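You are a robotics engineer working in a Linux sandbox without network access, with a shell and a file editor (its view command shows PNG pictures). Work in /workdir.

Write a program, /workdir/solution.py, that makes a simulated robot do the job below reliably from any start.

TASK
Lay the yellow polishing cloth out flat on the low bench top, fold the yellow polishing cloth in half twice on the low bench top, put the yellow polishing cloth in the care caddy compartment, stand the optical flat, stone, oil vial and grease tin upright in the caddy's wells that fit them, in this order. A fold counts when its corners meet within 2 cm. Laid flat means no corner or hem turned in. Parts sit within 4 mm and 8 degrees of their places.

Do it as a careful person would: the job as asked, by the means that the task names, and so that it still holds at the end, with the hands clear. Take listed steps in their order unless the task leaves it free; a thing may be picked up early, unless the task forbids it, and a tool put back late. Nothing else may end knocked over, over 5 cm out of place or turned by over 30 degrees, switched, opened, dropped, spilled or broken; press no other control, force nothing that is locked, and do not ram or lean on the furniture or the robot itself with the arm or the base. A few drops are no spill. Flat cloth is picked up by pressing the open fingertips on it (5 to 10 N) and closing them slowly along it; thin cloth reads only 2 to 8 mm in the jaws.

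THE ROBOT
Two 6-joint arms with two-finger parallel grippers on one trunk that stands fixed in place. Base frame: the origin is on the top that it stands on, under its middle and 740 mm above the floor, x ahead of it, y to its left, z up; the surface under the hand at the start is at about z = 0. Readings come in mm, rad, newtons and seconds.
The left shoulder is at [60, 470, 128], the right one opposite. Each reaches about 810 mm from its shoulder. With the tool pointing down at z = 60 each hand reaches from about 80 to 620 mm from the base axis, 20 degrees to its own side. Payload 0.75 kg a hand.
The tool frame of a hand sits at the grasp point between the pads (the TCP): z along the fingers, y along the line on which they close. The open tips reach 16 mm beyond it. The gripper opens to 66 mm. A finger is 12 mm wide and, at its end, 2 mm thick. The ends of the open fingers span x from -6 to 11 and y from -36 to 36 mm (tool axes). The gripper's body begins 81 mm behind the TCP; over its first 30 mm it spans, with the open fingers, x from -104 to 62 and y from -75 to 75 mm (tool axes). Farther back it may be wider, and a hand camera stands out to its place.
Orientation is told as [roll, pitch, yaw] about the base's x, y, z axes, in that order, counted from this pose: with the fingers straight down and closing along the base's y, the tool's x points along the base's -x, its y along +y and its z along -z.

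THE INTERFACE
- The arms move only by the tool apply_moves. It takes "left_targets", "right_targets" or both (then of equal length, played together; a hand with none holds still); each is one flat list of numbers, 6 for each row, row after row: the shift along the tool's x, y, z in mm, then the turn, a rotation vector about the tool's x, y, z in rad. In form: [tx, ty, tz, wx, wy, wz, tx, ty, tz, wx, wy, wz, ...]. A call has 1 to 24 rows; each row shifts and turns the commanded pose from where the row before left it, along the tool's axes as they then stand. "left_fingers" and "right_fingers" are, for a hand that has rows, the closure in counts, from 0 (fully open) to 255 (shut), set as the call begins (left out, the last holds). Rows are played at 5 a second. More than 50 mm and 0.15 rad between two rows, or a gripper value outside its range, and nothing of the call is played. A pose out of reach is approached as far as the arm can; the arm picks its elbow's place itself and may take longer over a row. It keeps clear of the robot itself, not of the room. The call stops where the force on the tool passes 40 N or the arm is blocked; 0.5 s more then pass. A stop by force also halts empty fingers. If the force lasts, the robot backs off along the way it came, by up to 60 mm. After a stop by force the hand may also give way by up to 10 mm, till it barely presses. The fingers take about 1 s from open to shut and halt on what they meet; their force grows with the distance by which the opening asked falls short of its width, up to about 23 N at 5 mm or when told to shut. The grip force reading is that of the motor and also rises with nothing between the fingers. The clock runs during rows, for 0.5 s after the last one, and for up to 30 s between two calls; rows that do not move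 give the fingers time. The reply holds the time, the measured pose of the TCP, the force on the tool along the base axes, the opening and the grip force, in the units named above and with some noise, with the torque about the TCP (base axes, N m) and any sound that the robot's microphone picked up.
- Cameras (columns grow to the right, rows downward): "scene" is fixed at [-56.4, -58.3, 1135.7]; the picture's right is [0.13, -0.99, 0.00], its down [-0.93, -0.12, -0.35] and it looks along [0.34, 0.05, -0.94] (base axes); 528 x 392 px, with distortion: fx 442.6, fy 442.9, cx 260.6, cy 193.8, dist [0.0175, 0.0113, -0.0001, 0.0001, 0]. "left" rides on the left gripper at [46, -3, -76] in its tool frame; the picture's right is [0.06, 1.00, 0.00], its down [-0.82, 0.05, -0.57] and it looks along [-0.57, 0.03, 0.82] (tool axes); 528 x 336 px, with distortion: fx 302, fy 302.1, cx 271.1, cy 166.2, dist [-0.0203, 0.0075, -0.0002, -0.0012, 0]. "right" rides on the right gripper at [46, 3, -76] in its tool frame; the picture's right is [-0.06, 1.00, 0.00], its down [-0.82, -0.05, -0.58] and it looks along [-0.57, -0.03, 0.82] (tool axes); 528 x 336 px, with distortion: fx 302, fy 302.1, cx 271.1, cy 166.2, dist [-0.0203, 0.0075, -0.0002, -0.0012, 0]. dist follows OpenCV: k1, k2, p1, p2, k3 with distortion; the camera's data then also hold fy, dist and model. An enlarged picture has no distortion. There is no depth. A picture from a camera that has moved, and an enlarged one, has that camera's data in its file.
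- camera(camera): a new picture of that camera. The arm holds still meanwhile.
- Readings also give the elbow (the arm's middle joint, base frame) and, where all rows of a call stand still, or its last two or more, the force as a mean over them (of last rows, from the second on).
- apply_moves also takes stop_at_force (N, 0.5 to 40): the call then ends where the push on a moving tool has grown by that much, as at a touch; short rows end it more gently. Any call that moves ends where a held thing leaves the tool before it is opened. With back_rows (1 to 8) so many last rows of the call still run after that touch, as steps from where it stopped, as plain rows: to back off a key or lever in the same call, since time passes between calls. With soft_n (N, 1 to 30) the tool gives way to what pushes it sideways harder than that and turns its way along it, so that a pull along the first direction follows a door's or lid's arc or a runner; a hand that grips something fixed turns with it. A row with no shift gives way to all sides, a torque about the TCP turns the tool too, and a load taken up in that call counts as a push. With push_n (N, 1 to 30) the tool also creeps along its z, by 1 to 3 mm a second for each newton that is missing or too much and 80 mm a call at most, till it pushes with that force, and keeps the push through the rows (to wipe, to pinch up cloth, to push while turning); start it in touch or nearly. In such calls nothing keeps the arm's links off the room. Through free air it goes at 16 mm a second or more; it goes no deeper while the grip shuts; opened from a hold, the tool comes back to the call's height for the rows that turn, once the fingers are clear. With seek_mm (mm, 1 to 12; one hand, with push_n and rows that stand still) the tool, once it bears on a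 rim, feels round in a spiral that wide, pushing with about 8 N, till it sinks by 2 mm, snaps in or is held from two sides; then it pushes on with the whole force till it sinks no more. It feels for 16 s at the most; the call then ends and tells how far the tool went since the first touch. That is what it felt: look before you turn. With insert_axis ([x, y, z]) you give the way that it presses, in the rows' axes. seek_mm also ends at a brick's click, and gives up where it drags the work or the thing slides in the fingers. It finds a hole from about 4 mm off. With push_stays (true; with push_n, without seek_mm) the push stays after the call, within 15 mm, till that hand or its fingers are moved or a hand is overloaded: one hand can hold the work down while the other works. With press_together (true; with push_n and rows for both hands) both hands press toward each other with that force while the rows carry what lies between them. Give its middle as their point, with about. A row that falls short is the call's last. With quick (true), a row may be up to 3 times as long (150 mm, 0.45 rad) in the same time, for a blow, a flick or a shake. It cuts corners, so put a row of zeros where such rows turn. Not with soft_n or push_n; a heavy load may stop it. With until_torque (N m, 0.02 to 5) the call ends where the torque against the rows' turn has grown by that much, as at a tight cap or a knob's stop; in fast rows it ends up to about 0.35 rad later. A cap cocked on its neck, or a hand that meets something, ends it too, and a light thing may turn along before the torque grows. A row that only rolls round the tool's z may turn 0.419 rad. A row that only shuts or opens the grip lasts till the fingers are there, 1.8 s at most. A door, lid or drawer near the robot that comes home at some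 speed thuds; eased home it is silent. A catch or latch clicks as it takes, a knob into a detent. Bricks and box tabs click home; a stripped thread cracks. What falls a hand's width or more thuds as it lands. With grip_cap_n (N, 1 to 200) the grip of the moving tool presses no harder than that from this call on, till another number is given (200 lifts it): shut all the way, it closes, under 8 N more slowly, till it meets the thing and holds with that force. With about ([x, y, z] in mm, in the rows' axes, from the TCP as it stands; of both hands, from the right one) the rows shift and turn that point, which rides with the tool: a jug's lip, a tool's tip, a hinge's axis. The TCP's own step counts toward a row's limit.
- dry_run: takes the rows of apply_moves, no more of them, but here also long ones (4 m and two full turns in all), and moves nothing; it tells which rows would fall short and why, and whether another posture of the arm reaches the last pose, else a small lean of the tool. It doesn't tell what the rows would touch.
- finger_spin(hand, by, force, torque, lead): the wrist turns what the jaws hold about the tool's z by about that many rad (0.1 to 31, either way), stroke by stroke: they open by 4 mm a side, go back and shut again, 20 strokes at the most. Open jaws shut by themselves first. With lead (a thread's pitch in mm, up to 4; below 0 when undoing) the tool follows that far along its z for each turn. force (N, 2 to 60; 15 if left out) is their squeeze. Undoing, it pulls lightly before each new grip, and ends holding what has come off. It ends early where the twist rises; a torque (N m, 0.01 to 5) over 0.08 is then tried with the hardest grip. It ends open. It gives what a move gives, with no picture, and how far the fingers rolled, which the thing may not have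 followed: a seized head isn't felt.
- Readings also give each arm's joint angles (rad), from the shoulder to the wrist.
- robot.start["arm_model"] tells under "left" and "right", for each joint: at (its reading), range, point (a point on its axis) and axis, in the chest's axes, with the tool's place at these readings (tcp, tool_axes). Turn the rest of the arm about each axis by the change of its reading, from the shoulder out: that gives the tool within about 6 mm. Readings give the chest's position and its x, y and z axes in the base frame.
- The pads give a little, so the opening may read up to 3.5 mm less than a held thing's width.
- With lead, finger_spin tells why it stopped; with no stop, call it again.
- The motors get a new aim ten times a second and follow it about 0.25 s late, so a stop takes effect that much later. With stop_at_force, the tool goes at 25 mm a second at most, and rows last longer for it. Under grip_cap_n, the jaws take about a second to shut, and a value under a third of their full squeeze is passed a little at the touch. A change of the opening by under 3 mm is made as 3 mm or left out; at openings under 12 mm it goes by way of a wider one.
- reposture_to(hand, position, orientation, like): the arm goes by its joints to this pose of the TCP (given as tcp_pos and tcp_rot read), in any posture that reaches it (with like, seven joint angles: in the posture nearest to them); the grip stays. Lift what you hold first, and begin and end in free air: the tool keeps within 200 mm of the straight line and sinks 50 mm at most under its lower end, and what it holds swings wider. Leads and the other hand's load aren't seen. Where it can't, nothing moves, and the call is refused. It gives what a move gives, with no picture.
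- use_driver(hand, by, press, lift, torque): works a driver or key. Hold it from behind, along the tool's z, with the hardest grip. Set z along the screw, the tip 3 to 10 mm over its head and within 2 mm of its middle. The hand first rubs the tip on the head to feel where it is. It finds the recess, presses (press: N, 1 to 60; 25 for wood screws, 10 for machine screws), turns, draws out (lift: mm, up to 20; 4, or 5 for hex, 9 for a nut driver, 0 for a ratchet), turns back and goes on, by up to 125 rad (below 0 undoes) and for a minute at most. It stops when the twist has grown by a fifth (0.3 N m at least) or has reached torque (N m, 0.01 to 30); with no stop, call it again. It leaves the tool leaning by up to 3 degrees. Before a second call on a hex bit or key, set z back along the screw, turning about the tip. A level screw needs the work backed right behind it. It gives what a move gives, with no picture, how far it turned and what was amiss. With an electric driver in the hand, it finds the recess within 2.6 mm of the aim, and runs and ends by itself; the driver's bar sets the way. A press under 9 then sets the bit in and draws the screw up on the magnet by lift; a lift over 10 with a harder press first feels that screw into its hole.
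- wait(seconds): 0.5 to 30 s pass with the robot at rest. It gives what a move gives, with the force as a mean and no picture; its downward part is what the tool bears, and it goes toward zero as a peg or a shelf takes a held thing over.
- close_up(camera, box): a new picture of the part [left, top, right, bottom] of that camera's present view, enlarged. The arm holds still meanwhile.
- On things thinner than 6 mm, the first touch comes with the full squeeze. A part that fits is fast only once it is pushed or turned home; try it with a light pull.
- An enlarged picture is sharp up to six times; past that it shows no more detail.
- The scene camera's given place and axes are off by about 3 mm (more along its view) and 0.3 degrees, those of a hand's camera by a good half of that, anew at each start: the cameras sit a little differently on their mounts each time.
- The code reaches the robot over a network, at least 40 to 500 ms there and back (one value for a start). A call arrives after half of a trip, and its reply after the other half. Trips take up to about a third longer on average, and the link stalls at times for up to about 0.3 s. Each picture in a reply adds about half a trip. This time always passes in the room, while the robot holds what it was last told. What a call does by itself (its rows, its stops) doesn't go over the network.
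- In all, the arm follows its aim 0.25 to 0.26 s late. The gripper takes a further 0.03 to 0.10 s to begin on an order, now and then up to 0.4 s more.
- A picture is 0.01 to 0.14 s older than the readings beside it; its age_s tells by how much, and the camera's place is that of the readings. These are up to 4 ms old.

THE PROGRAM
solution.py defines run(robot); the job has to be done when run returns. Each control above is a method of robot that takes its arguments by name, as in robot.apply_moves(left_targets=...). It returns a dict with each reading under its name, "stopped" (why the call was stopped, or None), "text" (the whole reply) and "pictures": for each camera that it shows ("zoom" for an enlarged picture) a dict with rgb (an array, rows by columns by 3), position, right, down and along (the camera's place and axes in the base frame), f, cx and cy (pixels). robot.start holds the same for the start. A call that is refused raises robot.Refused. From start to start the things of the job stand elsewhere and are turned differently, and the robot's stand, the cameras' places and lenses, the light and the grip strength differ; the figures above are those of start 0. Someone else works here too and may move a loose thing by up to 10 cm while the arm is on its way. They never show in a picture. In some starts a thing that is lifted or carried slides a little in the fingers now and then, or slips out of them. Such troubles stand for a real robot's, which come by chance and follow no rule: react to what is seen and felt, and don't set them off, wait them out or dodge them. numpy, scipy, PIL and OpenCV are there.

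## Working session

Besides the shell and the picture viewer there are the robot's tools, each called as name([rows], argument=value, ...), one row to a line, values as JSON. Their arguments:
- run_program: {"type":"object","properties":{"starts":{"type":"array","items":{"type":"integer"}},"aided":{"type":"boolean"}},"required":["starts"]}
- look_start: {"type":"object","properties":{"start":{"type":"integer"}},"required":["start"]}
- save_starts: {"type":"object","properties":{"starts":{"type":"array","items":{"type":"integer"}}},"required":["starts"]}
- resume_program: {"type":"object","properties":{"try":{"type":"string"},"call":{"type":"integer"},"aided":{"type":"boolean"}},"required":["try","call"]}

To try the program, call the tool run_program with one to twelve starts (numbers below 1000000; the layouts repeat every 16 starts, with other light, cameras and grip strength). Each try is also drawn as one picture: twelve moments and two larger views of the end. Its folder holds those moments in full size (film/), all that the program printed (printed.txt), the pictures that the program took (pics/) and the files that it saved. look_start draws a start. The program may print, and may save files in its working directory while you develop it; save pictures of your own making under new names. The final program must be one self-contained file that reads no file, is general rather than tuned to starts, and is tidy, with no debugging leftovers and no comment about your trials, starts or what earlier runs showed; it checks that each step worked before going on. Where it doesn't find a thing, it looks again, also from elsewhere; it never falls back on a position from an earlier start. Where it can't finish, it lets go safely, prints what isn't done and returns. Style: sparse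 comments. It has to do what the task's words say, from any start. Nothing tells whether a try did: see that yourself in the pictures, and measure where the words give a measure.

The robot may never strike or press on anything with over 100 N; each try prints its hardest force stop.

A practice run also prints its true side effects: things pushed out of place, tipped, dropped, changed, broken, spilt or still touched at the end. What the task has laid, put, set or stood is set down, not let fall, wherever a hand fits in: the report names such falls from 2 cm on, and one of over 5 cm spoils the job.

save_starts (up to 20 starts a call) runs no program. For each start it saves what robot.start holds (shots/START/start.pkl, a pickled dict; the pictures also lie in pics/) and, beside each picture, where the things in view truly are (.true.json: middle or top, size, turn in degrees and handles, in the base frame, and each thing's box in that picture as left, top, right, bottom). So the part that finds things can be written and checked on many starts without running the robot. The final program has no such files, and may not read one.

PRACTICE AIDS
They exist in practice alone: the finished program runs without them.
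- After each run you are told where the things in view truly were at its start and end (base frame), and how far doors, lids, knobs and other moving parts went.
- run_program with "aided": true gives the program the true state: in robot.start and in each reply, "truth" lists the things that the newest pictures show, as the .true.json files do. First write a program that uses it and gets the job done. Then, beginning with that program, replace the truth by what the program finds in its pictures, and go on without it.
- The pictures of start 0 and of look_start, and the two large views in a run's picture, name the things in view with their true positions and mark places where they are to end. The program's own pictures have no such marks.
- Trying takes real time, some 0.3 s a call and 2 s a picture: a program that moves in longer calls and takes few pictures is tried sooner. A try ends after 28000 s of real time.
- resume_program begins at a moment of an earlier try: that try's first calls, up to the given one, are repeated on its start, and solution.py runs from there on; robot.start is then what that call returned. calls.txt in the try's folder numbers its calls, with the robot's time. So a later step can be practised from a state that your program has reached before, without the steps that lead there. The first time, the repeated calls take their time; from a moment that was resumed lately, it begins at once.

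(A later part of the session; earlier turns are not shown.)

```bash
cd /workdir && cat src/10_rig.py src/20_see.py
```

```text
# ---------------------------------------------------------------- motion and looking

class Rig:
    def __init__(self, robot):
        self.robot = robot
        self.state = dict(robot.start)
        chest = np.array(self.state["chest position"], float)
        self.arm = {h: Arm(robot.start["arm_model"][h], chest) for h in HANDS}
        self.scene = self.picture("scene")
        self.speckles = None

    def call(self, name, **args):
        reply = getattr(self.robot, name)(**args)
        self.state.update({k: v for k, v in reply.items() if k != "pictures"})
        return reply

    def reading(self, hand):
        R = Rotation.from_euler("xyz", self.state[hand + "_tcp_rot"]).as_matrix() @ DOWN_AXES
        return pose(self.state[hand + "_tcp_pos"], R)

    def where(self, hand):
        return self.arm[hand].true(self.reading(hand))

    def width(self, hand):
        return self.state[hand + "_grip_width"]

    def force(self, hand):
        return np.array(self.state[hand + "_wrist_force"], float)

    def picture(self, camera):
        return View(self.call("camera", camera=camera)["pictures"][camera])

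    def zoom(self, points):
        """A close-up of the scene camera that holds these points."""
        uv = self.scene.project(points)
        size = vec(self.scene.w, self.scene.h)
        half = size / 2 * np.clip((np.ptp(uv, axis=0) / size).max() + 0.01, 1 / 6, 1.0)
        mid = np.clip((uv.min(0) + uv.max(0)) / 2, half, size - half)
        box = [int(round(b)) for b in (*(mid - half), *(mid + half))]
        return View(self.call("close_up", camera="scene", box=box)["pictures"]["zoom"])

    def tiles(self, lo, hi, span=330.0):
        """Close-ups that cover this part of the bench, each about span mm wide."""
        size = vec(self.scene.w, self.scene.h)
        uv = self.scene.project(np.dstack([Grid(lo, np.add(hi, 20), 20).points()] * 2)[..., :3] * [1, 1, 0]).reshape(-1, 2)
        uv = uv[((uv > 0) & (uv < size)).all(1)]
        mid = at(np.add(lo, hi) / 2, 0)
        box = size * np.clip(span * self.scene.K[0, 0] / norm(mid - self.scene.eye) / size[0], 1 / 6, 1.0)
        counts = np.maximum(1, np.ceil((np.ptp(uv, axis=0) - 0.1 * box) / (0.9 * box))).astype(int)
        slack = np.minimum(np.ptp(uv, axis=0) - box, 0) / 2
        starts = [np.linspace(uv[:, k].min() + slack[k], uv[:, k].max() - box[k] - slack[k], counts[k]) for k in (0, 1)]
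        views = []
        for corner in ((u, v) for v in starts[1] for u in starts[0]):
            corner = np.clip(corner, 0, size - box)
            if ((uv > corner + 0.08 * box) & (uv < corner + 0.92 * box)).all(1).any():
                edges = [int(round(b)) for b in (*corner, *(corner + box))]
                views.append(View(self.call("close_up", camera="scene", box=edges)["pictures"]["zoom"]))
        return views

    def look(self, hand, learn=True):
        """A picture of the hand's camera, placed where it truly is."""
        view = self.picture(hand)
        T, arm = self.reading(hand), self.arm[hand]
        view.mount = inv(T) @ view.T
        view.T = arm.true(T) @ view.mount
        view.fixed = bool(learn) and self.speckles is not None and self.locate(view, T, arm)
        view.T = arm.true(T) @ view.mount
        return view

    def locate(self, view, T, arm):
        x = arm.sensitivity(T) @ arm.fit
        for reach in (32, 8, 3) if arm.uncertainty(T) > 2.5 else (10, 3):
            m = self.speckles.matches(view, reach)
            if len(m) >= 12 and reach > 8:
                agree = cv2.estimateAffine2D(m[:, :2].copy(), m[:, 2:].copy(), ransacReprojThreshold=2.0)[1]
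                m = m[agree.ravel() > 0]
            if len(m) < 12:
                return False
            uv = view.project(np.c_[m[:, :2], np.zeros(len(m))])

            def misses(x):
                view.T = pose(T[:3, 3] + x[:3], turn(x[3:]) @ T[:3, :3]) @ view.mount
                return np.r_[((view.on_level(uv)[:, :2] - m[:, 2:]) / 0.4).ravel(), x[:3] / 15, x[3:] / 0.1]

            fit = optimize.least_squares(misses, x, loss="soft_l1", x_scale=[1, 1, 1, 0.01, 0.01, 0.01])
            x = fit.x
            misses(x)
        return len(m) >= 25 and arm.learn(T, x, 2 * np.linalg.inv(fit.jac.T @ fit.jac))

    def play(self, paths, fingers=None, **options):
        """Plays equally long lists of poses, one row each; returns why it stopped, if it did."""
        rows = {}
        for hand, path in paths.items():
            last, rows[hand] = self.reading(hand), []
            for T in path:
                if T is not None and self.arm[hand].margin(T) < -0.15:
                    raise Failed("the %s hand cannot reach %s" % (hand, T[:3, 3].round()))
                T = last if T is None else self.arm[hand].read(T)
                D = inv(last) @ T
                rows[hand].append([*D[:3, 3], *turn_of(D[:3, :3])])
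                last = T
        for i in range(0, len(next(iter(rows.values()))), 24):
            args = {h + "_targets": [round(float(x), 5) for r in rows[h][i:i + 24] for x in r] for h in rows}
            for hand, opening in (fingers or {}).items():
                args[hand + "_fingers"] = int(np.clip(round(255 * (1 - opening / FULL_OPEN)), 0, 255))
            stopped = self.call("apply_moves", **args, **options)["stopped"]
            if stopped:
                return stopped
        return None

    def follow(self, ways, step=40.0, twist=0.13, fingers=None, **options):
        """Moves through way points (equally many for each hand) at up to step mm a row."""
        last = {h: self.where(h) for h in ways}
        paths = {h: [] for h in ways}
        for goals in zip(*ways.values()):
            goals = dict(zip(ways, goals))
            gaps = [inv(last[h]) @ goals[h] for h in ways]
            n = max(1, *(math.ceil(max(norm(D[:3, 3]) / step, norm(turn_of(D[:3, :3])) / twist)) for D in gaps))
            for h in ways:
                paths[h] += [between(last[h], goals[h], (i + 1) / n) for i in range(n)]
            last = goals
        return self.play(paths, fingers, **options)

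    def settle(self, goals, within=1.0, tries=4):
        for _ in range(tries):
            off = {h: [T] for h, T in goals.items() if norm(T[:3, 3] - self.where(h)[:3, 3]) > within}
            if not off or self.follow(off):
                break

    def grip(self, openings, rows=5, **options):
        return self.play({h: [None] * rows for h in openings}, openings, **options)

    def swing(self, hand, A, B, count=12):
        """Way points from A to B that turn about the shoulder and keep the wrist within its range."""
        arm = self.arm[hand]
        c = at(arm.shoulder, 0)
        spin = lambda angle: pose(c - turn([0, 0, angle]) @ c, turn([0, 0, angle]))
        ends = []
        for T in (A, B):
            angle = bearing(T[:3, 3] - arm.hand * T[:3, 2] - c)
            roll = arm.side * arm.inverse(T)[0][5]
            ends.append((angle, roll, spin(-angle) @ T @ pose(0, turn([0, 0, -roll]))))
        (a, r, A0), (b, s, B0) = ends
        return [spin(a + (b - a) * t) @ between(A0, B0, t) @ pose(0, turn([0, 0, r + (s - r) * t]))
                for t in np.linspace(0, 1, count + 1)[1:]]

    def within_reach(self, hand, T):
        """The pose, drawn toward the shoulder if it lies too far out."""
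        arm = self.arm[hand]
        w = T[:3, 3] - arm.hand * T[:3, 2] - arm.shoulder
        most = (arm.upper + arm.fore) * math.cos(0.19)
        if norm(w) <= most:
            return T
        flat = math.hypot(w[0], w[1])
        return shifted(T, at(w, 0) * (math.sqrt(max(most ** 2 - w[2] ** 2, 1.0)) / flat - 1))

    def travel(self, goals, height=150.0, step=45.0, fingers=None):
        """Up to the height, across, and down to the goals."""
        ways = {}
        for hand, B in goals.items():
            A = self.where(hand)
            high = [shifted(T, UP * max(0.0, height - T[2, 3])) for T in (A, B)]
            far = norm((B - A)[:2, 3]) + 300 * norm(turn_of(A[:3, :3].T @ B[:3, :3])) > 15
            way = [high[0]] + self.swing(hand, *high, count=6) if far else [A] * 7
            ways[hand] = [self.within_reach(hand, T) for T in way] + [B]
        stopped = self.follow(ways, step, fingers=fingers)
        for hand, B in goals.items():
            if stopped or norm(B[:3, 3] - self.where(hand)[:3, 3]) > 25:
                raise Failed("the %s hand did not get to its place (%s)" % (hand, stopped))

    def park(self, *hands):
        goals = {}
        for hand in hands or HANDS:
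            arm = self.arm[hand]
            out = -1.05 * arm.side
            goals[hand] = pose(at(arm.shoulder + 290 * heading(out), 250), pointing_down(out))
        goals = {h: T for h, T in goals.items() if norm(T[:3, 3] - self.where(h)[:3, 3]) > 30}
        if goals:
            self.travel(goals, 200.0)


def tip_pose(tip, R):
    return pose(tip - R @ FINGER_END, R)


def tip_of(T):
    return apply(T, FINGER_END)


def leaning(yaw, lean):
    """Tool axes whose closing line stays level while the fingers lean toward the yaw."""
    return pointing_down(yaw, heading(yaw)[:2] * lean)


def stretch_to(arm, tip, R, most=575.0):
    """The pose with its fingertips at tip, leaning away from the shoulder as far as reach demands."""
    out = unit(at(tip - arm.shoulder, 0))
    for extra in np.arange(0, 1.6, 0.02):
        T = tip_pose(tip, turn(np.cross(out, UP) * extra) @ R)
        if norm(T[:3, 3] - arm.hand * T[:3, 2] - arm.shoulder) <= most:
            break
    return T


# ---------------------------------------------------------------- finding things

BENCH = Grid((0, -760), (720, 640), 4.0)
CADDY_HALF = vec(115, 150)
CADDY_TOP, CADDY_FLOOR = 22.0, 5.0
TRAY_MID, TRAY_HALF = vec(0, -35), 108.4
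WELLS = {"flat": (vec(-84.1, 112), 23.3), "stone": (vec(-21.3, 112), vec(10.5, 26.5)),
         "vial": (vec(30.5, 112), 15.3), "tin": (vec(88.4, 112), 19.3)}


def white_of(view):
    """The bench top's colour in this picture."""
    top = BENCH.warp(view, view.rgb)[20:140, 70:320].reshape(-1, 3).astype(float)
    top = top[top.min(1) > 40]
    top = top[np.ptp(top, axis=1) < 0.3 * top.mean(1)]
    if len(top) < 30:
        return np.full(3, 200.0)
    return np.median(top[top.mean(1) >= np.percentile(top.mean(1), 40)], axis=0)


def colours(view, white):
    """Masks of the colours that the things have."""
    hue, sat, val = cv2.split(cv2.cvtColor((view.rgb / white).astype(np.float32), cv2.COLOR_RGB2HSV))
    band = lambda lo, hi: (hue - lo) % 360 < hi - lo
    return {"yellow": band(35, 66) & (sat > 0.42) & (val > 0.16),
            "wood": band(12, 35) & (sat > 0.3) & (sat < 0.7) & (val > 0.42),
            "green": band(95, 175) & (sat > 0.18) & (val > 0.12),
            "red": band(-20, 11) & (sat > 0.3) & (val > 0.2),
            "blue": band(200, 245) & (sat > 0.42) & (val > 0.12),
            "slate": (sat < 0.3) & (val > 0.4) & (val < 0.75),
            "dark": (val < 0.42) & (sat < 0.42),
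            "light": (sat < 0.2) & (val > 0.72)}


def rectangle(mid, half):
    return np.asarray(mid, float) + np.array([[-1, -1], [1, -1], [1, 1], [-1, 1]]) * half


def circle(mid, radius, count=32):
    a = np.linspace(0, 2 * math.pi, count, endpoint=False)
    return np.asarray(mid, float) + radius * np.c_[np.cos(a), np.sin(a)]


def level(P, z=0.0):
    P = np.asarray(P, float)
    return np.concatenate([P[..., :2], np.full(P.shape[:-1] + (1,), z)], -1)


def flat_pose(x, y, yaw, z=0.0):
    return pose(vec(x, y, z), turn([0, 0, yaw]))


def yaw_of(T):
    return bearing(T[:3, 0])


def along_outline(polygon, spacing=6.0, skip=3.0):
    """Points on a counter-clockwise polygon's sides, and the sides' outward normals."""
    points, normals = [], []
    for a, b in zip(polygon, np.roll(polygon, -1, 0)):
        d, length = unit(b - a), norm(b - a)
        marks = np.linspace(skip, length - skip, max(2, int(length / spacing))) if length > 3 * skip else [length / 2]
        points += [a + d * s for s in marks]
        normals += [(d[1], -d[0])] * len(marks)
    return np.array(points), np.array(normals)


def best_match(layers, reach, yaws):
    """The level pose at which painted patterns fit top views best; layers are (top view, paint(grid, pose))."""
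    n = math.ceil(reach / BENCH.cell)
    patch = Grid(-np.full(2, n * BENCH.cell), np.full(2, (n + 0.5) * BENCH.cell), BENCH.cell)
    best = (-np.inf, None)
    for yaw in yaws:
        T = flat_pose(0, 0, yaw)
        score = sum(cv2.filter2D(top, -1, paint(patch, T).astype(np.float32), borderType=cv2.BORDER_CONSTANT)
                    for top, paint in layers)
        _, most, _, cell = cv2.minMaxLoc(score)
        if most > best[0]:
            best = (most, flat_pose(*BENCH.to_world(cell), yaw))
    return best[0] * BENCH.cell ** 2, best[1]


def edge_offsets(view, uv, normals, reach, darker=False):
    """How far (px) along each normal the strongest edge lies, and how strong it is."""
    steps = np.arange(-reach - 1, reach + 1.01, 0.5)
    path = (uv[:, None] + normals[:, None] * steps[:, None]).astype(np.float32)
    profile = np.sqrt(cv2.remap(view.rgb.astype(np.float32), path[..., 0], path[..., 1], cv2.INTER_LINEAR))
    slope = ndimage.gaussian_filter1d(profile, 1.6, axis=1, order=1)
    strength = (np.maximum(-slope.sum(2), 0) / 1.7 if darker else np.linalg.norm(slope, axis=2))[:, 1:-1]
    steps = steps[1:-1]
    i = np.argmax(strength * np.exp(-0.5 * (steps / reach) ** 2), axis=1).clip(1, len(steps) - 2)
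    a, b, c = (strength[np.arange(len(i)), i + k] for k in (-1, 0, 1))
    inside = ((path > 1) & (path < [view.w - 2, view.h - 2])).all((1, 2))
    peak = (b >= a) & (b >= c) & inside
    return steps[i] + 0.25 * ((a - c) / np.minimum(a - 2 * b + c, -1e-6)).clip(-2, 2), b * peak


def fit_edges(views, edges, x, spread, reaches, darker=False):
    """Moves the parameters x till edges(x, view) -> (points, tangents, shifts by x) lie on the pictures' edges.

    Returns them with the share of points that found their edge."""
    start, x, share = np.array(x, float), np.array(x, float), 0.0
    for reach in reaches:
        rows, misses, total = [], [], 0
        for view in views:
            P, N, shift = edges(x, view)
            uv = view.project(P)
            keep = ((uv > 3) & (uv < [view.w - 4, view.h - 4])).all(1) & ((P - view.eye) @ view.T[:3, 2] > 20)
            if getattr(view, "hidden", None) is not None:
                keep[keep] = ~view.hidden[uv[keep, 1].astype(int), uv[keep, 0].astype(int)]
            if keep.sum() < 4:
                continue
            P, N, shift, uv = P[keep], N[keep], shift[keep], uv[keep]
            tangent = view.project(P + N) - uv
            n = tangent[:, ::-1] * [1, -1] / np.linalg.norm(tangent, axis=1, keepdims=True).clip(1e-6)
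            scale = np.median(view.K[0, 0] / ((P - view.eye) @ view.T[:3, 2]))
            offset, strength = edge_offsets(view, uv, n, max(2.0, reach * scale), darker)
            slopes = np.stack([((view.project(P + 0.01 * shift[:, k]) - uv) * n).sum(1) / 0.01
                               for k in range(len(x))], 1)
            good = strength > 0.12
            rows.append(slopes[good] / scale)
            misses.append(offset[good] / scale)
            total += len(P)
        if not rows or sum(map(len, misses)) < 8:
            return x, 0.0
        A, y, step = np.vstack(rows), np.concatenate(misses), np.zeros(len(x))
        for _ in range(6):
            w = 4 / (1 + ((y - A @ step) / max(0.4, reach / 4)) ** 2)
            step = np.linalg.solve(A.T @ (A * w[:, None]) + np.diag(1 / np.square(spread)),
                                   A.T @ (w * y) + (start - x) / np.square(spread))
        x += step
        share = (abs(y - A @ step) < 0.8).sum() / total
    return x, share


def well_outline(name):
    mid, size = WELLS[name]
    return rectangle(mid, size) if name == "stone" else circle(mid, size, 40)


def paint_caddy(grid, T, wood):
    place = lambda polygon: apply(T, level(polygon))
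    holes = grid.fill(place(rectangle(TRAY_MID, TRAY_HALF)))
    for name in WELLS:
        grid.fill(place(well_outline(name)), holes)
    top = grid.fill(place(rectangle((0, 0), CADDY_HALF))) * (1.0 - holes)
    return 3 * top - holes if wood else holes - top


def guess_caddy(view, white):
    masks = colours(view, white)
    layers = [(BENCH.warp(view, masks[c].astype(np.float32), CADDY_TOP), lambda g, T, w=c == "wood": paint_caddy(g, T, w))
              for c in ("wood", "green")]
    score, T = best_match(layers, 195, np.radians(np.arange(0, 360, 4)))
    return T if score > 20000 else None


def fit_rims(views, T, outlines, reaches, spread=(10, 10, 0.1)):
    """Fits the caddy's pose to the rims of these hollows."""
    P, N = (np.vstack(a) for a in zip(*(along_outline(o, 4.0, 2.0) for o in outlines)))
    P, D = level(P, CADDY_TOP), np.cross(UP, level(N))

    def edges(x, view):
        M = flat_pose(*x)
        Q = apply(M, P)
        return Q, D @ M[:3, :3].T, np.stack([Q * 0 + (1, 0, 0), Q * 0 + (0, 1, 0), np.cross(UP, Q - M[:3, 3])], 1)

    x, share = fit_edges(views, edges, [*T[:2, 3], yaw_of(T)], spread, reaches, darker=True)
    return flat_pose(*x), share


def fit_caddy(views, T, reaches=(9, 6, 3, 2, 1.5)):
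    return fit_rims(views, T, [rectangle(TRAY_MID, TRAY_HALF)] + [well_outline(n) for n in WELLS], reaches)


class Outline:
    """The cloth's outline on the bench."""

    def __init__(self, view, white):
        self.grid = Grid((-40, -640), (740, 640), 1.0)
        yellow = self.grid.warp(view, colours(view, white)["yellow"].astype(np.float32), 2.0) > 0.5
        mask = cv2.morphologyEx(yellow.astype(np.uint8), cv2.MORPH_CLOSE, disc(2))
        contours = cv2.findContours(mask, cv2.RETR_EXTERNAL, cv2.CHAIN_APPROX_NONE)[0]
        contour = max(contours, key=cv2.contourArea, default=None)
        self.area = 0.0 if contour is None else cv2.contourArea(contour)
        if self.area < 500:
            return
        self.mask = cv2.drawContours(np.zeros_like(mask), [contour], 0, 1, -1)
        P = ndimage.gaussian_filter1d(self.grid.to_world(contour[:, 0]), 1.0, axis=0, mode="wrap")
        P = np.vstack([P, P[:1]])[::1 if cv2.contourArea(P.astype(np.float32), True) > 0 else -1]
        run = np.r_[0, np.cumsum(np.linalg.norm(np.diff(P, axis=0), axis=1))]
        self.points = np.c_[tuple(np.interp(np.arange(0, run[-1]), run, P[:, k]) for k in (0, 1))]
        self.mid = self.grid.to_world(np.argwhere(self.mask).mean(0)[::-1])

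    def covers(self, P):
        return self.grid.sample(self.mask, P) > 0.5

    def angles(self, near, far):
        """The inner angle at each point, between the stretches from near to far mm on either side."""
        a, b = (np.roll(self.points, k * far, 0) - np.roll(self.points, k * near, 0) for k in (-1, 1))
        return (np.arctan2(b[:, 1], b[:, 0]) - np.arctan2(a[:, 1], a[:, 0])) % (2 * math.pi), a, b

    def straight(self, i, way, slack=6.0):
        """How far the outline runs straight from point i."""
        P = np.roll(self.points, -i, 0)
        P = (P if way > 0 else np.roll(P[::-1], 1, 0)) - P[0]
        length = 0.0
        for k in range(20, min(len(P) // 2, 460), 4):
            d = unit(P[k])
            if abs(P[:k] @ [d[1], -d[0]]).max() > slack + 0.015 * k:
                break
            length = norm(P[k])
        return length

    def tips(self):
        """The outline's convex corners."""
        close, wide = self.angles(0, 9)[0], self.angles(0, 24)[0]
        sides, a, b = self.angles(5, 30)
        bend = close + wide
        found = []
        for i in np.flatnonzero((bend == ndimage.minimum_filter1d(bend, 41, mode="wrap")) & (wide < 2.5)):
            inward = turn([0, 0, sides[i] / 2])[:2, :2] @ unit(a[i])
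            found.append({"at": self.points[i], "index": i, "angle": sides[i], "blunt": close[i] - sides[i],
                          "inward": inward, "ahead": self.straight(i, 1), "behind": self.straight(i, -1)})
        return found

    def hold_near(self, tip, toward, span):
        """Where fingers span mm apart, closing across the direction toward, find cloth near this tip."""
        side, offsets = vec(-toward[1], toward[0]), np.arange(-90.0, 91.0)
        for inset in range(14, 62, 2):
            line = tip + inset * toward + offsets[:, None] * side
            room = ndimage.minimum_filter1d(self.covers(line).astype(np.uint8), int(span) + 4) > 0
            room &= abs(offsets) < span / 2 + 14
            if room.any():
                return line[room][np.argmin(abs(offsets[room]))]
        return tip + 40 * toward
```

```bash
cd /workdir && cat src/30_job.py src/40_cloth.py exp/dbg.py exp/e7.py build.py
```

```text
# ---------------------------------------------------------------- the bench and the caddy

BODY = np.array([[x, y, z] for x in (-104, -50, 0, 62) for y in (-75, 0, 75) for z in (-81, -111)], float)


def hand_points(T, opening):
    """Points on the fingers and the gripper's body."""
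    depth = np.array([0, 8, 16, 28, 45, 70.0])
    fingers = [[x + 0.12 * d * np.sign(x), s * (opening / 2 + t * (2 + 0.42 * d)), FINGER_END[2] - d]
               for d in depth for x in (-6, 11) for s in (-1, 1) for t in (0, 1)]
    return apply(T, fingers), apply(T, BODY)


def ease(arm, poses):
    """How comfortably the arm takes all these poses; below 0 it may not."""
    margin = min(arm.margin(T) for T in poses)
    return min(margin, 0.05 + 0.2 * margin, 0.11)


class Bench:
    def __init__(self, rig):
        self.rig = rig
        self.white = white_of(rig.scene)
        self.caddy = None

    def overview(self):
        self.rig.park()
        self.rig.scene = self.rig.picture("scene")
        return self.rig.scene

    def find_caddy(self):
        rig = self.rig
        guess = guess_caddy(self.overview(), self.white)
        if guess is not None:
            T, share = fit_caddy([rig.zoom(apply(guess, level(rectangle((0, 0), CADDY_HALF + 15), CADDY_TOP)))], guess)
            log("caddy", T[:2, 3], math.degrees(yaw_of(T)), share)
            if share > 0.35:
                self.caddy = T
                return T
        raise Failed("the caddy is not to be seen")

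    def hitches(self):
        """Stretches of wall that the fingers can grip, as (middle, outward bearing, thickness) in the caddy's frame."""
        wall = CADDY_HALF[0] - TRAY_HALF
        for s in np.arange(-84.0, 85.0, 12.0):
            yield vec(s, wall / 2 - CADDY_HALF[1]), -math.pi / 2, wall
            for side in (-1, 1):
                yield vec(side * (CADDY_HALF[0] - wall / 2), TRAY_MID[1] + s), math.pi / 2 * (1 - side), wall
        for mid, size in WELLS.values():
            rim = mid[1] + np.max(size)
            yield vec(mid[0], (rim + CADDY_HALF[1]) / 2), math.pi / 2, CADDY_HALF[1] - rim

    def plan_tow(self, start, goal):
        way, best = unit(goal[:2, 3] - start[:2, 3]), (-np.inf,)
        for mid, outward, wall in self.hitches():
            pull = unit(start[:2, :2] @ mid) @ way
            if abs(pull) < 0.9:
                continue
            for hand, side, lean in ((h, s, k) for h in HANDS for s in (-1, 1) for k in np.arange(-0.6, 0.61, 0.15)):
                grip = tip_pose(at(mid, CADDY_TOP - 10), leaning(outward + side * math.pi / 2, lean))
                poses = [start @ grip, shifted(start @ grip, 50 * UP), goal @ grip, shifted(goal @ grip, 50 * UP)]
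                comfort = ease(self.rig.arm[hand], poses)
                score = 5 * comfort - math.acos(abs(pull)) + 0.3 * (pull > 0) - 0.2 * abs(lean)
                if comfort > 0 and score > best[0]:
                    best = (score, hand, grip, wall)
        return best[1:]

    def slide_caddy(self, goal, within=12.0):
        rig = self.rig
        for _ in range(5):
            start = self.caddy
            if norm(goal[:2, 3] - start[:2, 3]) < within:
                return
            for share in (1.0, 0.75, 0.5, 0.25):
                end = between(start, goal, share)
                plan = self.plan_tow(start, end)
                if plan:
                    break
            else:
                break
            hand, grip, wall = plan
            opening = wall + 16
            rig.travel({hand: shifted(start @ grip, 55 * UP)}, fingers={hand: FULL_OPEN})
            view = rig.look(hand)
            seen, share = fit_caddy([view], start, (5, 3, 2))
            log("tow", hand, grip[:3, 3], seen[:2, 3] - start[:2, 3], share)
            if share > 0.3 and norm(seen[:2, 3] - start[:2, 3]) < 8:
                T = start @ grip
                rig.follow({hand: [shifted(T, 18 * UP)]}, 15, fingers={hand: opening})
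                rig.settle({hand: shifted(T, 18 * UP)}, 1.5)
                rig.follow({hand: [T]}, 8)
                rig.grip({hand: 0}, 3)
                log("  grip", rig.width(hand), wall, rig.where(hand)[:3, 3] - T[:3, 3])
                if abs(rig.width(hand) - wall) < 5:
                    stop = rig.follow({hand: [end @ grip]}, 16)
                    log("  towed", stop, rig.where(hand)[:3, 3] - (end @ grip)[:3, 3], rig.force(hand), rig.width(hand))
                    rig.settle({hand: end @ grip}, 3.0, 2)
                rig.grip({hand: opening}, 3)
                rig.follow({hand: [shifted(rig.where(hand), 50 * UP)]}, 20)
            self.find_caddy()
        if norm(goal[:2, 3] - self.caddy[:2, 3]) > 3 * within:
            raise Failed("the caddy could not be slid")


# ---------------------------------------------------------------- the cloth

SIDE = 300.0
PINCH = 48.0


def other(hand):
    return HANDS[1 - HANDS.index(hand)]


class Cloth:
    def __init__(self, bench, left_limit):
        self.bench, self.rig = bench, bench.rig
        self.left_limit = left_limit
        self.outline = None

    def look(self):
        rough = Outline(self.bench.overview(), self.bench.white)
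        if rough.area < 5000:
            raise Failed("the cloth is not to be seen")
        self.view = self.rig.zoom(np.vstack([level(rough.points + d, z) for d in (-20, 20) for z in (0, 10)]))
        self.outline = Outline(self.view, self.bench.white)
        return self.outline

    def pinch_pose(self, hand, spot, along, free=0.0, later=()):
        """The best pose to pinch a ridge that runs along this bearing, give or take free."""
        arm, best = self.rig.arm[hand], (-np.inf, None)
        for off in np.linspace(-free, free, 7 if free else 1):
            for yaw in (along + off, along + off + math.pi):
                for lean in np.arange(-0.7, 0.71, 0.1):
                    T = tip_pose(at(spot, 0), leaning(yaw, lean))
                    comfort = ease(arm, [T, shifted(T, 50 * UP)])
                    score = 8 * comfort - 0.5 * abs(lean) - 0.4 * abs(off) - 0.15 * abs(arm.inverse(T)[0][5])
                    if comfort > 0 and score > best[0]:
                        best = (score, T)
        return best

    def pinch(self, goals, opening=PINCH):
        rig = self.rig
        rig.travel({h: shifted(T, 50 * UP) for h, T in goals.items()}, 130, fingers={h: opening for h in goals})
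        near = {h: shifted(T, 8 * UP) for h, T in goals.items()}
        rig.follow({h: [T] for h, T in near.items()}, 15)
        rig.settle(near, 2.0, 2)
        rig.play({h: [None] * 6 for h in goals}, push_n=7)
        rig.grip({h: 0 for h in goals}, 6, push_n=7)
        log("  pinch", [(h, tip_of(rig.where(h)) - tip_of(T), rig.width(h)) for h, T in goals.items()])
        stopped = rig.follow({h: [shifted(T, 35 * UP)] for h, T in goals.items()}, 12)
        log("  lifted", stopped, [(h, tip_of(rig.where(h))[2], rig.width(h)) for h, T in goals.items()])
        return not stopped and self.holds(goals)

    def holds(self, hands):
        return all(self.rig.width(h) > 0.7 for h in hands)

    def carry(self, ways, step=25.0, **options):
        """Moves the fingertips through (place, tool axes) stations, leaning where reach demands it."""
        rig, paths = self.rig, {}
        for hand, stations in ways.items():
            arm, paths[hand] = rig.arm[hand], []
            last = pose(tip_of(rig.where(hand)), rig.where(hand)[:3, :3])
            for tip, R in stations:
                goal = pose(tip, R)
                for s in (0.25, 0.5, 0.75, 1.0):
                    M = between(last, goal, s)
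                    paths[hand].append(stretch_to(arm, M[:3, 3], M[:3, :3]))
                last = goal
        stopped = rig.follow(paths, step, **options)
        if stopped:
            log("  carry", stopped)
        return not stopped and self.holds(ways)

    def let_go(self, hands, away=(0, 0, 0)):
        rig = self.rig
        rig.grip({h: 36 for h in hands}, 3)
        self.carry({h: [(tip_of(rig.where(h)) + 80 * UP + away, rig.where(h)[:3, :3])] for h in hands}, 20)

    def facing(self, hand, tip):
        return pointing_down(bearing(tip - self.rig.arm[hand].shoulder))

    def trail(self, hand, T, tail, head):
        """Lifts the cloth by one pinch and draws it out on the bench from tail to head."""
        if self.pinch({hand: T}):
            start, way = tip_of(T), unit(at(head - tail, 0))
            reach = SIDE * math.sqrt(2)
            high = self.rig.arm[hand].shoulder + 470 * unit(at(tail - self.rig.arm[hand].shoulder[:2], 0))
            stations = [at(start + 0.3 * (high - start), 220), at(high, reach + 20), at(tail, reach - 20),
                        at(head, 50) - 50 * way, at(head, 12)]
            self.carry({hand: [(p, self.facing(hand, p)) for p in stations]}, 28)
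        self.let_go([hand])

    def spread(self, goals, body, span):
        """Lifts the cloth by two pinches, and lays it down in the work space, its body trailing."""
        rig = self.rig
        if self.pinch(goals):
            tips = {h: tip_of(T) for h, T in goals.items()}
            line = bearing(tips["left"] - tips["right"])
            swing = turn([0, 0, wrap(math.pi / 2 - line)])
            way = -np.sign((swing @ at(body, 0))[0])
            now = norm(tips["left"] - tips["right"])
            mid = (tips["left"] + tips["right"]) / 2
            y = self.left_limit - max(span, SIDE - 30) / 2 - 25
            upright = {h: pointing_down(bearing(-T[:3, 0])) for h, T in goals.items()}

            def stations(places):
                return {h: [(vec(x, y + s * width / 2, z), swing @ upright[h]) for x, z, width in places]
                        for h, s in zip(HANDS, (1, -1))}

            x = 320 - way * 140
            ok = self.carry({h: [(at(tips[h], 130), upright[h])] for h in HANDS}) and self.carry(stations([(x, 350, now)]))
            if ok:
                log("  up", now, span, norm(tip_of(rig.where("left")) - tip_of(rig.where("right"))), rig.force("left"), rig.force("right"))
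                self.carry(stations([(x, 350, span)]), 10)
                log("  wide", norm(tip_of(rig.where("left")) - tip_of(rig.where("right"))), rig.force("left"), rig.force("right"))
                self.carry(stations([(x - way * 20, 290, span), (x + way * 230, 50, span), (x + way * 290, 10, span)]))
        self.let_go(HANDS)

    def pair_plan(self, a, b):
        shape = self.outline
        u = unit(b["at"] - a["at"])
        spots = [shape.hold_near(a["at"], u, PINCH), shape.hold_near(b["at"], -u, PINCH)]
        u = unit(spots[1] - spots[0])
        side = vec(-u[1], u[0])
        body = side * np.sign((shape.mid - spots[0]) @ side)
        best = (-np.inf,)
        for order in (spots, spots[::-1]):
            poses = [self.pinch_pose(h, p, bearing(u)) for h, p in zip(HANDS, order)]
            score = poses[0][0] + poses[1][0] + unit(order[0] - order[1])[1]
            if score > best[0]:
                best = (score, {h: p[1] for h, p in zip(HANDS, poses)}, body, norm(spots[1] - spots[0]))
        return best[1:]

    def flatten_step(self, turn_no):
        shape = self.outline
        tips = shape.tips()
        square = lambda t: abs(t["angle"] - math.pi / 2) < 0.3 and t["blunt"] < 0.5
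        length = max(norm(a["at"] - b["at"]) for a in tips for b in tips)
        options = []
        for a in tips:
            for b in tips:
                d = norm(a["at"] - b["at"])
                if a["index"] < b["index"] and SIDE - 35 < d < SIDE + 70:
                    edge = max(min(a["ahead"], b["behind"]), min(b["ahead"], a["behind"])) > d - 25
                    score = 2 * edge + square(a) + square(b) - abs(d - SIDE) / 40 - max(a["angle"], b["angle"]) / 2
                    options.append((score, a, b, d, edge))
        if turn_no >= 2:
            for score, a, b, d, edge in sorted(options, key=lambda o: -o[0]):
                plan = self.pair_plan(a, b)
                log(" pair", round(score, 2), a["at"], b["at"], round(d), edge, bool(plan))
                if plan:
                    return self.spread(plan[0], plan[1], plan[2] + 5)
        choices = []
        for t in tips:
            spot = shape.hold_near(t["at"], t["inward"], PINCH)
            for hand in HANDS:
                score, T = self.pinch_pose(hand, spot, bearing(t["inward"]), 0.6)
                if T is not None:
                    fresh = min(norm(t["at"] - self.head), 250) / 100 if turn_no else -t["at"][1] / 100
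                    choices.append((fresh + square(t) - t["angle"] - t["blunt"] + 0.3 * score + 0.3 * (hand == "right"), hand, T, t))
        _, hand, T, t = max(choices, key=lambda c: c[0])
        y = self.left_limit
        tail, self.head = (vec(330, y - 200), vec(470, y + 200)) if hand == "left" else (vec(170, y - 70), vec(470, y - 410))
        log(" single", hand, t["at"], t["angle"])
        self.trail(hand, T, tail, self.head)
import pickle, time
np.set_printoptions(precision=1, suppress=True, linewidth=200)
_log = open('log.txt', 'a')
def log(*a):
    print(*a, file=_log, flush=True)
def truth(rig):
    return {t['name'].split()[-1]: t for t in rig.state.get('truth', [])}
def dump(name, obj):
    pickle.dump(obj, open(name + '.pkl', 'wb'))
def save(name, view):
    cv2.imwrite(name + '.png', (view.rgb if hasattr(view, 'rgb') else view)[..., ::-1])
def corners(rig):
    return np.array(truth(rig)['cloth']['own_corners'])
def calibrate(rig):
    rig.park()
    views = rig.tiles((60, -470), (620, 540))
    rig.speckles = Speckles(views, Grid((0, -560), (680, 600)))
    log('tiles', len(views)); dump('tiles', ([v.__dict__ for v in views], rig.scene.__dict__, truth(rig)))
    for h, sg in (('left', 1), ('right', -1)):
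        for p, yaw, lean in (((400, 170, 120), -0.2, (0, 0)), ((260, 60, 90), -1.6, (0.1, -0.3)), ((200, 120, 120), -0.4, (-.2, .1))) if h == 'left' else (((180, -100, 110), 1.6, (0, 0)), ((260, 60, 100), 0.3, (0.1, 0.4)), ((230, -20, 90), 2.2, (0.3, 0.1))):
            T = pose(vec(*p), pointing_down(yaw, lean))
            rig.travel({h: T})
            before = rig.where(h)
            v = rig.look(h)
            log(h, v.fixed, rig.where(h)[:3, 3] - before[:3, 3], round(rig.arm[h].uncertainty(T),1))
        rig.park(h)
    dump('cal', ((rig.speckles.map, rig.speckles.known), {h: (rig.arm[h].fit, rig.arm[h].doubt) for h in HANDS}, rig.scene.__dict__))
def restore(rig, run):
    (m, k), fits, scene = pickle.load(open('/workdir/runs/%s/cal.pkl' % run, 'rb'))
    rig.speckles = Speckles([], Grid((0, -560), (680, 600))); rig.speckles.map, rig.speckles.known = m, k
    for h in HANDS: rig.arm[h].fit, rig.arm[h].doubt = fits[h]
    rig.scene.__dict__.update(scene)
def box(c, a, b=None, zs=(0,)):
    b = a if b is None else b
    return np.array([[c[0] + i * a, c[1] + j * b, z] for i in (-1, 1) for j in (-1, 1) for z in zs])
def show(cloth, name):
    rig = cloth.rig; sh = cloth.outline
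    g = Grid(sh.mid - 240, sh.mid + 240, 1.0)
    im = g.warp(cloth.view, cloth.view.rgb, 2)
    for t in sh.tips():
        c = tuple(g.to_cell(t['at']).astype(int).tolist()); cv2.circle(im, c, 5, (255, 0, 0), 1)
    if truth(rig):
        C = corners(rig)
        for k, c in enumerate(C): cv2.drawMarker(im, tuple(g.to_cell(c).astype(int).tolist()), (0, 0, 255), cv2.MARKER_CROSS, 9, 2)
        log(name, C.astype(int).tolist(), 'sides', np.linalg.norm(C - np.roll(C, -1, 0), axis=1), truth(rig)['cloth']['lies_open'], 'top', truth(rig)['cloth']['top_z'])
    log(name, 'area', round(sh.area), 't', rig.state['time_s'], 'call', rig.calls)
    save(name, im[::-1, ::-1])
    dump(name, (cloth.view.__dict__, cloth.bench.white, truth(rig)))
_call = Rig.call
def _counted(self, name, **a):
    self.calls = getattr(self, 'calls', 0) + 1
    return _call(self, name, **a)
Rig.call = _counted
def true_left_limit(rig):
    T = truth(rig); b = T['board']
    ys = [apply(flat_pose(*b['centre'][:2], math.radians(b['yaw'])), level(rectangle((0, 0), vec(130, 40))))[:, 1].min()]
    ys += [T[n]['centre'][1] - 38 for n in ('flat', 'stone', 'vial', 'tin') if n in T]
    return min(170, min(ys) - 15)
def run(robot):
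    rig=Rig(robot); t0=time.time()
    try:
        calibrate(rig)
        bench=Bench(rig); home=bench.find_caddy()
        y=true_left_limit(rig)
        ext=(home[:2,:2]@rectangle((0,0),CADDY_HALF).T)[1].max()
        bench.slide_caddy(flat_pose(np.clip(home[0,3],380,410),min(y-450-ext,home[1,3]),yaw_of(home)),20)
        log('limit',y,'wall',time.time()-t0)
        cloth=Cloth(bench,y)
        for k in range(5):
            cloth.look(); show(cloth,'c%d'%k)
            if cloth.outline.area>.97*SIDE**2: break
            cloth.flatten_step(k)
        else:
            cloth.look(); show(cloth,'c5')
    except Failed as e: log('FAILED',e)
    log('wall',time.time()-t0)
import sys,glob
parts=sorted(glob.glob('/workdir/src/*.py'))
s=''.join(open(p).read() for p in parts)
if len(sys.argv)>1:
    s+='\n\n'+open('/workdir/exp/dbg.py').read()+'\n\n'+open(sys.argv[1]).read()
open('/workdir/solution.py','w').write(s)
compile(s,'solution.py','exec')
```

```bash
cd /workdir && ls runs | tail -20 && cat runs/009_start0/log.txt && cat dev/mont.py && python3 dev/mont.py 6 0.55 runs/009_start{0,3,1,2,10,4}/c[0-5].png
```

```text
002_start1
003_start0
004_start0
004_start10
004_start4
005_start0
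006_start0
007_start0
008_start0
009_start0
009_start1
009_start10
009_start12
009_start2
009_start3
009_start4
009_start6
tiles 12
left True [ 2.5 -5.7 -2. ] 0.9
left True [-0.8 -0.6 -0.1] 0.9
left True [ 0.3 -0.6  0.2] 0.7
right True [-7.9  3.3  0.3] 0.9
right True [ 1.5 -1.8 -0.6] 0.9
right True [ 0.5 -0.1  0.1] 0.7
caddy [ 403.7 -161.9] 160.36091644823944 0.8682795698924731
tow right [-86.6 142.7  28. ] [-1.3 -0.8] 0.8524590163934426
  grip 14.6 14.699999999999989 [-0.7  0.  -0.8]
  towed None [ 4.   8.9 -0.8] [-4.9  4.7  5.3] 14.4
caddy [ 402.8 -462.2] 160.52964569800722 0.7741935483870968
limit 170 wall 88.02650284767151
c0 [[476, 338, 1], [420, 444, 16], [404, 343, 84], [357, 239, 1]] sides [120.8 122.8 141.1 154.8] 0.24 top 84.0
c0 area 24462 t 73.9 call 46
 single left [391.8 196.2] 1.688403393457293
  pinch [('left', array([ 1.8, -3.3,  1.1]), 3.6)]
  lifted None [('left', np.float64(18.153993395419263), 3.6)]
c1 [[380, 173, 22], [305, 196, 1], [428, 240, 18], [443, 363, 5]] sides [ 81.2 131.7 124.6 200.9] 0.3 top 54.0
c1 area 27088 t 109.9 call 59
 single left [470.2 212.4] 1.6581512881021503
  pinch [('left', array([ 3. , -0. ,  0.9]), 2.4)]
  lifted None [('left', np.float64(15.149768022834154), 2.4)]
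c2 [[411, 324, 7], [441, 213, 3], [333, 189, 2], [437, 228, 1]] sides [115.1 110.6 111.1  99.6] 0.32 top 43.0
c2 area 30302 t 142.6 call 71
 single left [311.1 224.8] 1.589002151454558
  pinch [('left', array([ 0.2, -5.4,  1. ]), 4.0)]
  lifted None [('left', np.float64(20.88350551702805), 3.6)]
c3 [[325, 189, 1], [420, 175, 26], [440, 383, 26], [370, 135, 23]] sides [ 99.2 209.  257.7  73.7] 0.32 top 46.0
c3 area 30790 t 178.2 call 83
 pair 0.11 [459.3 115.7] [479.8 412.2] 297 False True
  pinch [('left', array([ 4.2, -0.6,  0.5]), 2.2), ('right', array([ 4. , 15.9,  5.3]), 6.0)]
  lifted None [('left', np.float64(18.65841885656915), 2.2), ('right', np.float64(5.250333841324247), 5.4)]
  up 258.435775985006 263.435775985006 261.4173355264271 [-2.1  5.1 -6.8] [ 0.4  1.6 -2.8]
  wide 266.69010781080357 [-2.5  5.  -7. ] [-1.6 -3.4 -3.8]
c4 [[304, -163, 1], [396, 121, 2], [440, 169, 25], [418, -126, 6]] sides [298.5  69.1 296.4 120. ] 0.5 top 38.0
c4 area 48528 t 222.2 call 99
 pair 1.03 [ 303.4 -165.6] [354.3 135.7] 306 False True
  pinch [('left', array([ 1.7, -2.5,  0.8]), 2.4), ('right', array([0.5, 2.6, 0.2]), 2.8)]
  lifted None [('left', np.float64(14.94172099417539), 2.4), ('right', np.float64(18.55072333405039), 2.6)]
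  up 277.6292415223705 282.6292415223705 281.58686704405153 [ 0.2 -0.3 -1.9] [4.9 5.9 4.9]
  wide 284.4349288661763 [ 2.4 -1.6  0. ] [-1.6 -1.1 -3.2]
c5 [[169, -155, 4], [236, 147, 1], [375, 218, 3], [441, -90, 1]] sides [309.4 156.1 315.  279.7] 0.8 top 18.0
c5 area 77887 t 266.4 call 117
wall 557.0663576126099
import sys
from PIL import Image, ImageDraw
def mont(files,out,cols=3,scale=1.0):
    ims=[Image.open(f).convert('RGB') for f in files]
    ims=[i.resize((int(i.width*scale),int(i.height*scale)),Image.LANCZOS) for i in ims]
    w=max(i.width for i in ims);h=max(i.height for i in ims)
    rows=(len(ims)+cols-1)//cols
    M=Image.new('RGB',(w*min(cols,len(ims)),h*rows))
    for k,i in enumerate(ims):
        ImageDraw.Draw(i).text((3,3),files[k].split('/')[-1][:-4],fill=(255,0,0))
        M.paste(i,((k%cols)*w,(k//cols)*h))
    M.save(out)
if __name__=='__main__':
    mont(sys.argv[3:],'/workdir/dev/m.png',int(sys.argv[1]),float(sys.argv[2]))
```

View /workdir/dev/m.png

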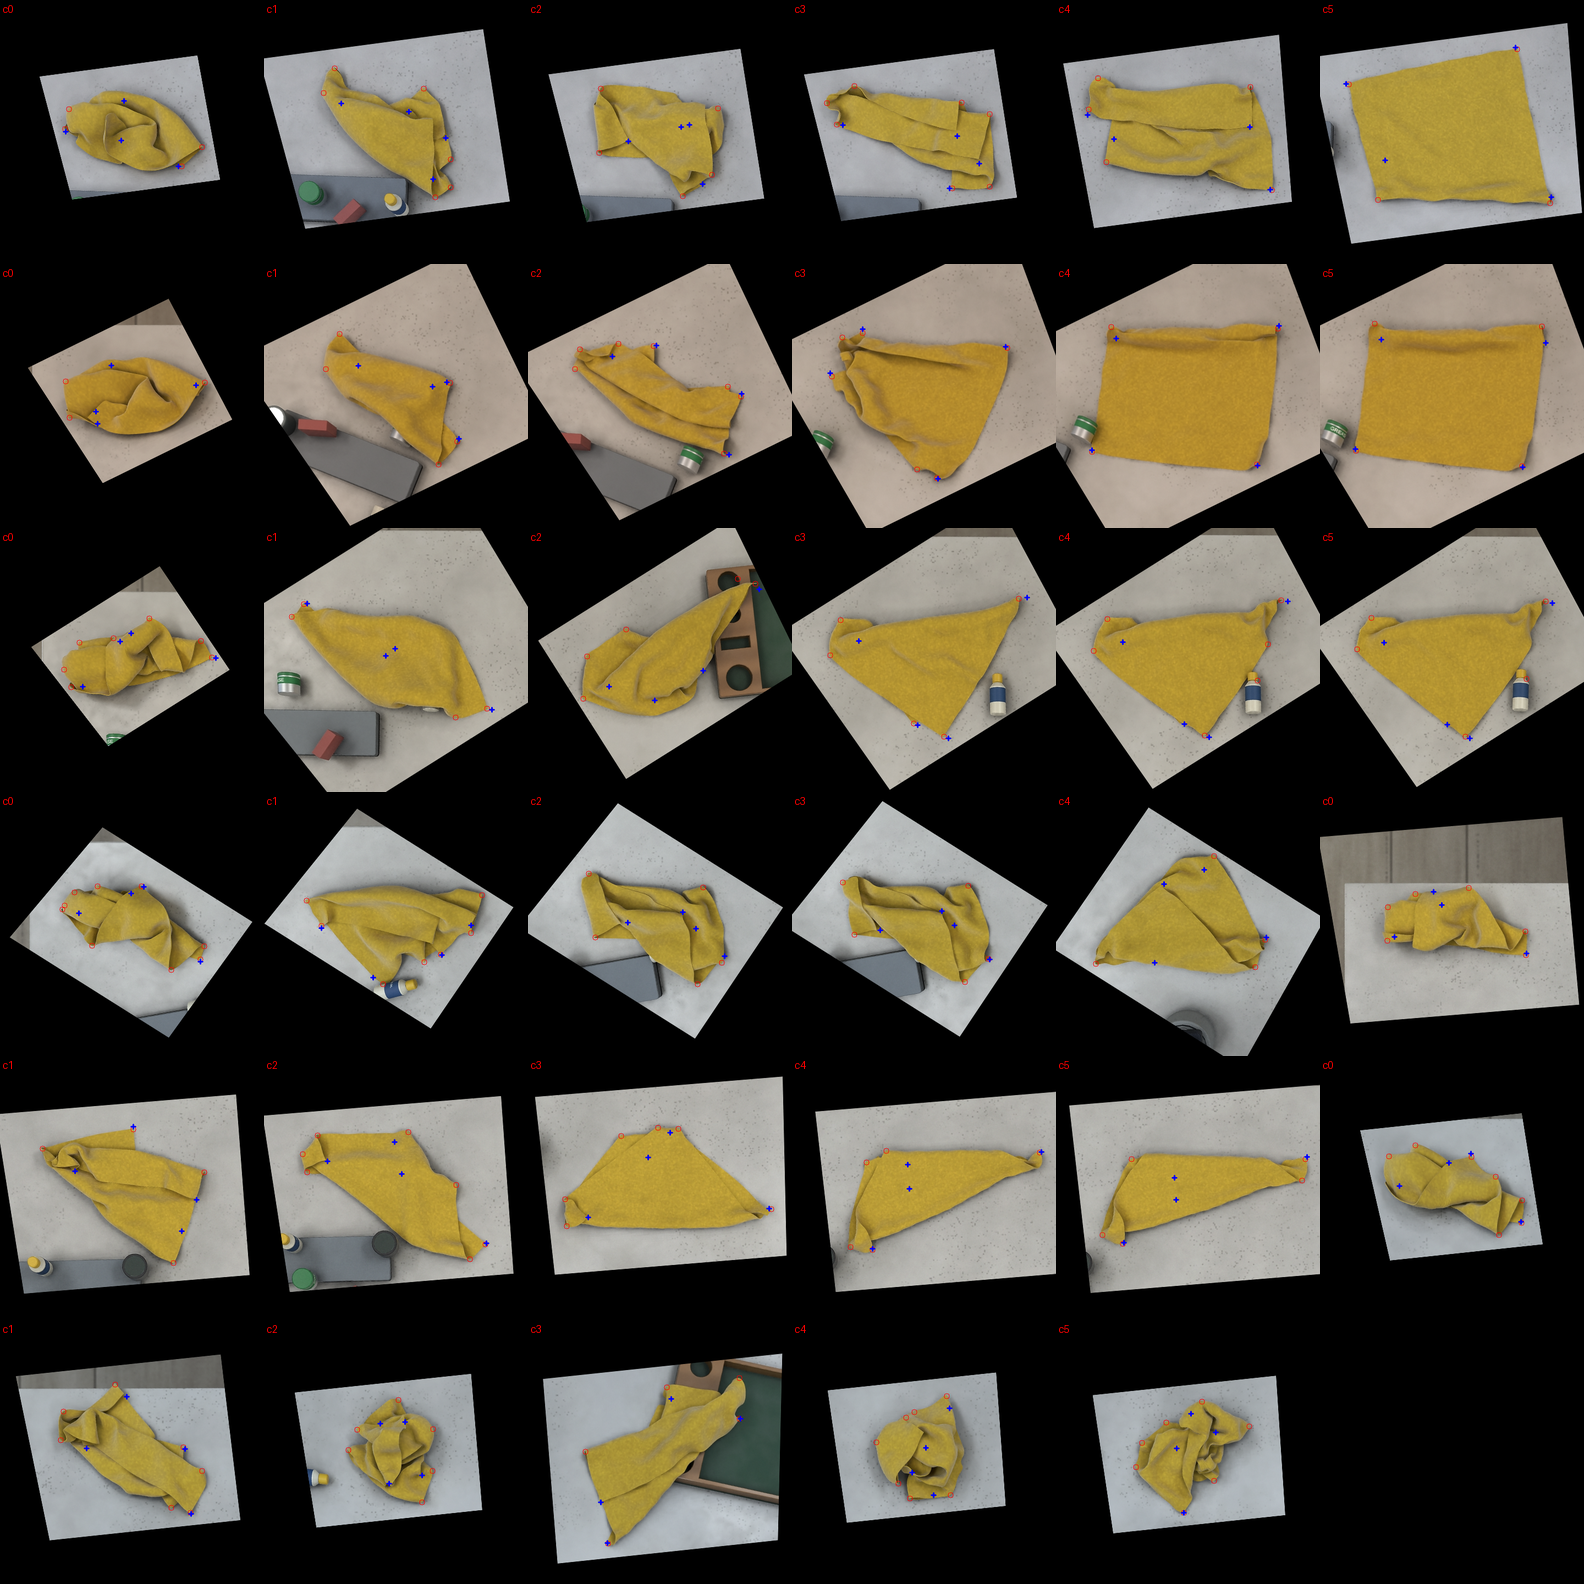

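```bash
cd /workdir && cat > dev/raw.py <<'E'
import sys,pickle,cv2,numpy as np
ims=[]
for f in sys.argv[2:]:
    d=pickle.load(open(f,'rb'))[0]
    ims.append(cv2.resize(d['rgb'],None,fx=1.5,fy=1.5,interpolation=cv2.INTER_CUBIC))
    print(f,d['rgb'].shape,d['K'][0,0])
h=max(i.shape[0] for i in ims);w=max(i.shape[1] for i in ims);c=int(sys.argv[1])
M=np.zeros((h*((len(ims)+c-1)//c),w*c,3),np.uint8)
for k,i in enumerate(ims): M[k//c*h:k//c*h+i.shape[0],k%c*w:k%c*w+i.shape[1]]=i
cv2.imwrite('dev/m.png',M[...,::-1])
E
python3 dev/raw.py 2 runs/009_start1/c3.pkl runs/009_start0/c4.pkl runs/009_start10/c2.pkl runs/009_start0/c5.pkl
```

```text
runs/009_start1/c3.pkl (393, 528, 3) 1441.8
runs/009_start0/c4.pkl (393, 528, 3) 1705.5
runs/009_start10/c2.pkl (393, 528, 3) 1495.7
runs/009_start0/c5.pkl (393, 528, 3) 1400.8
```

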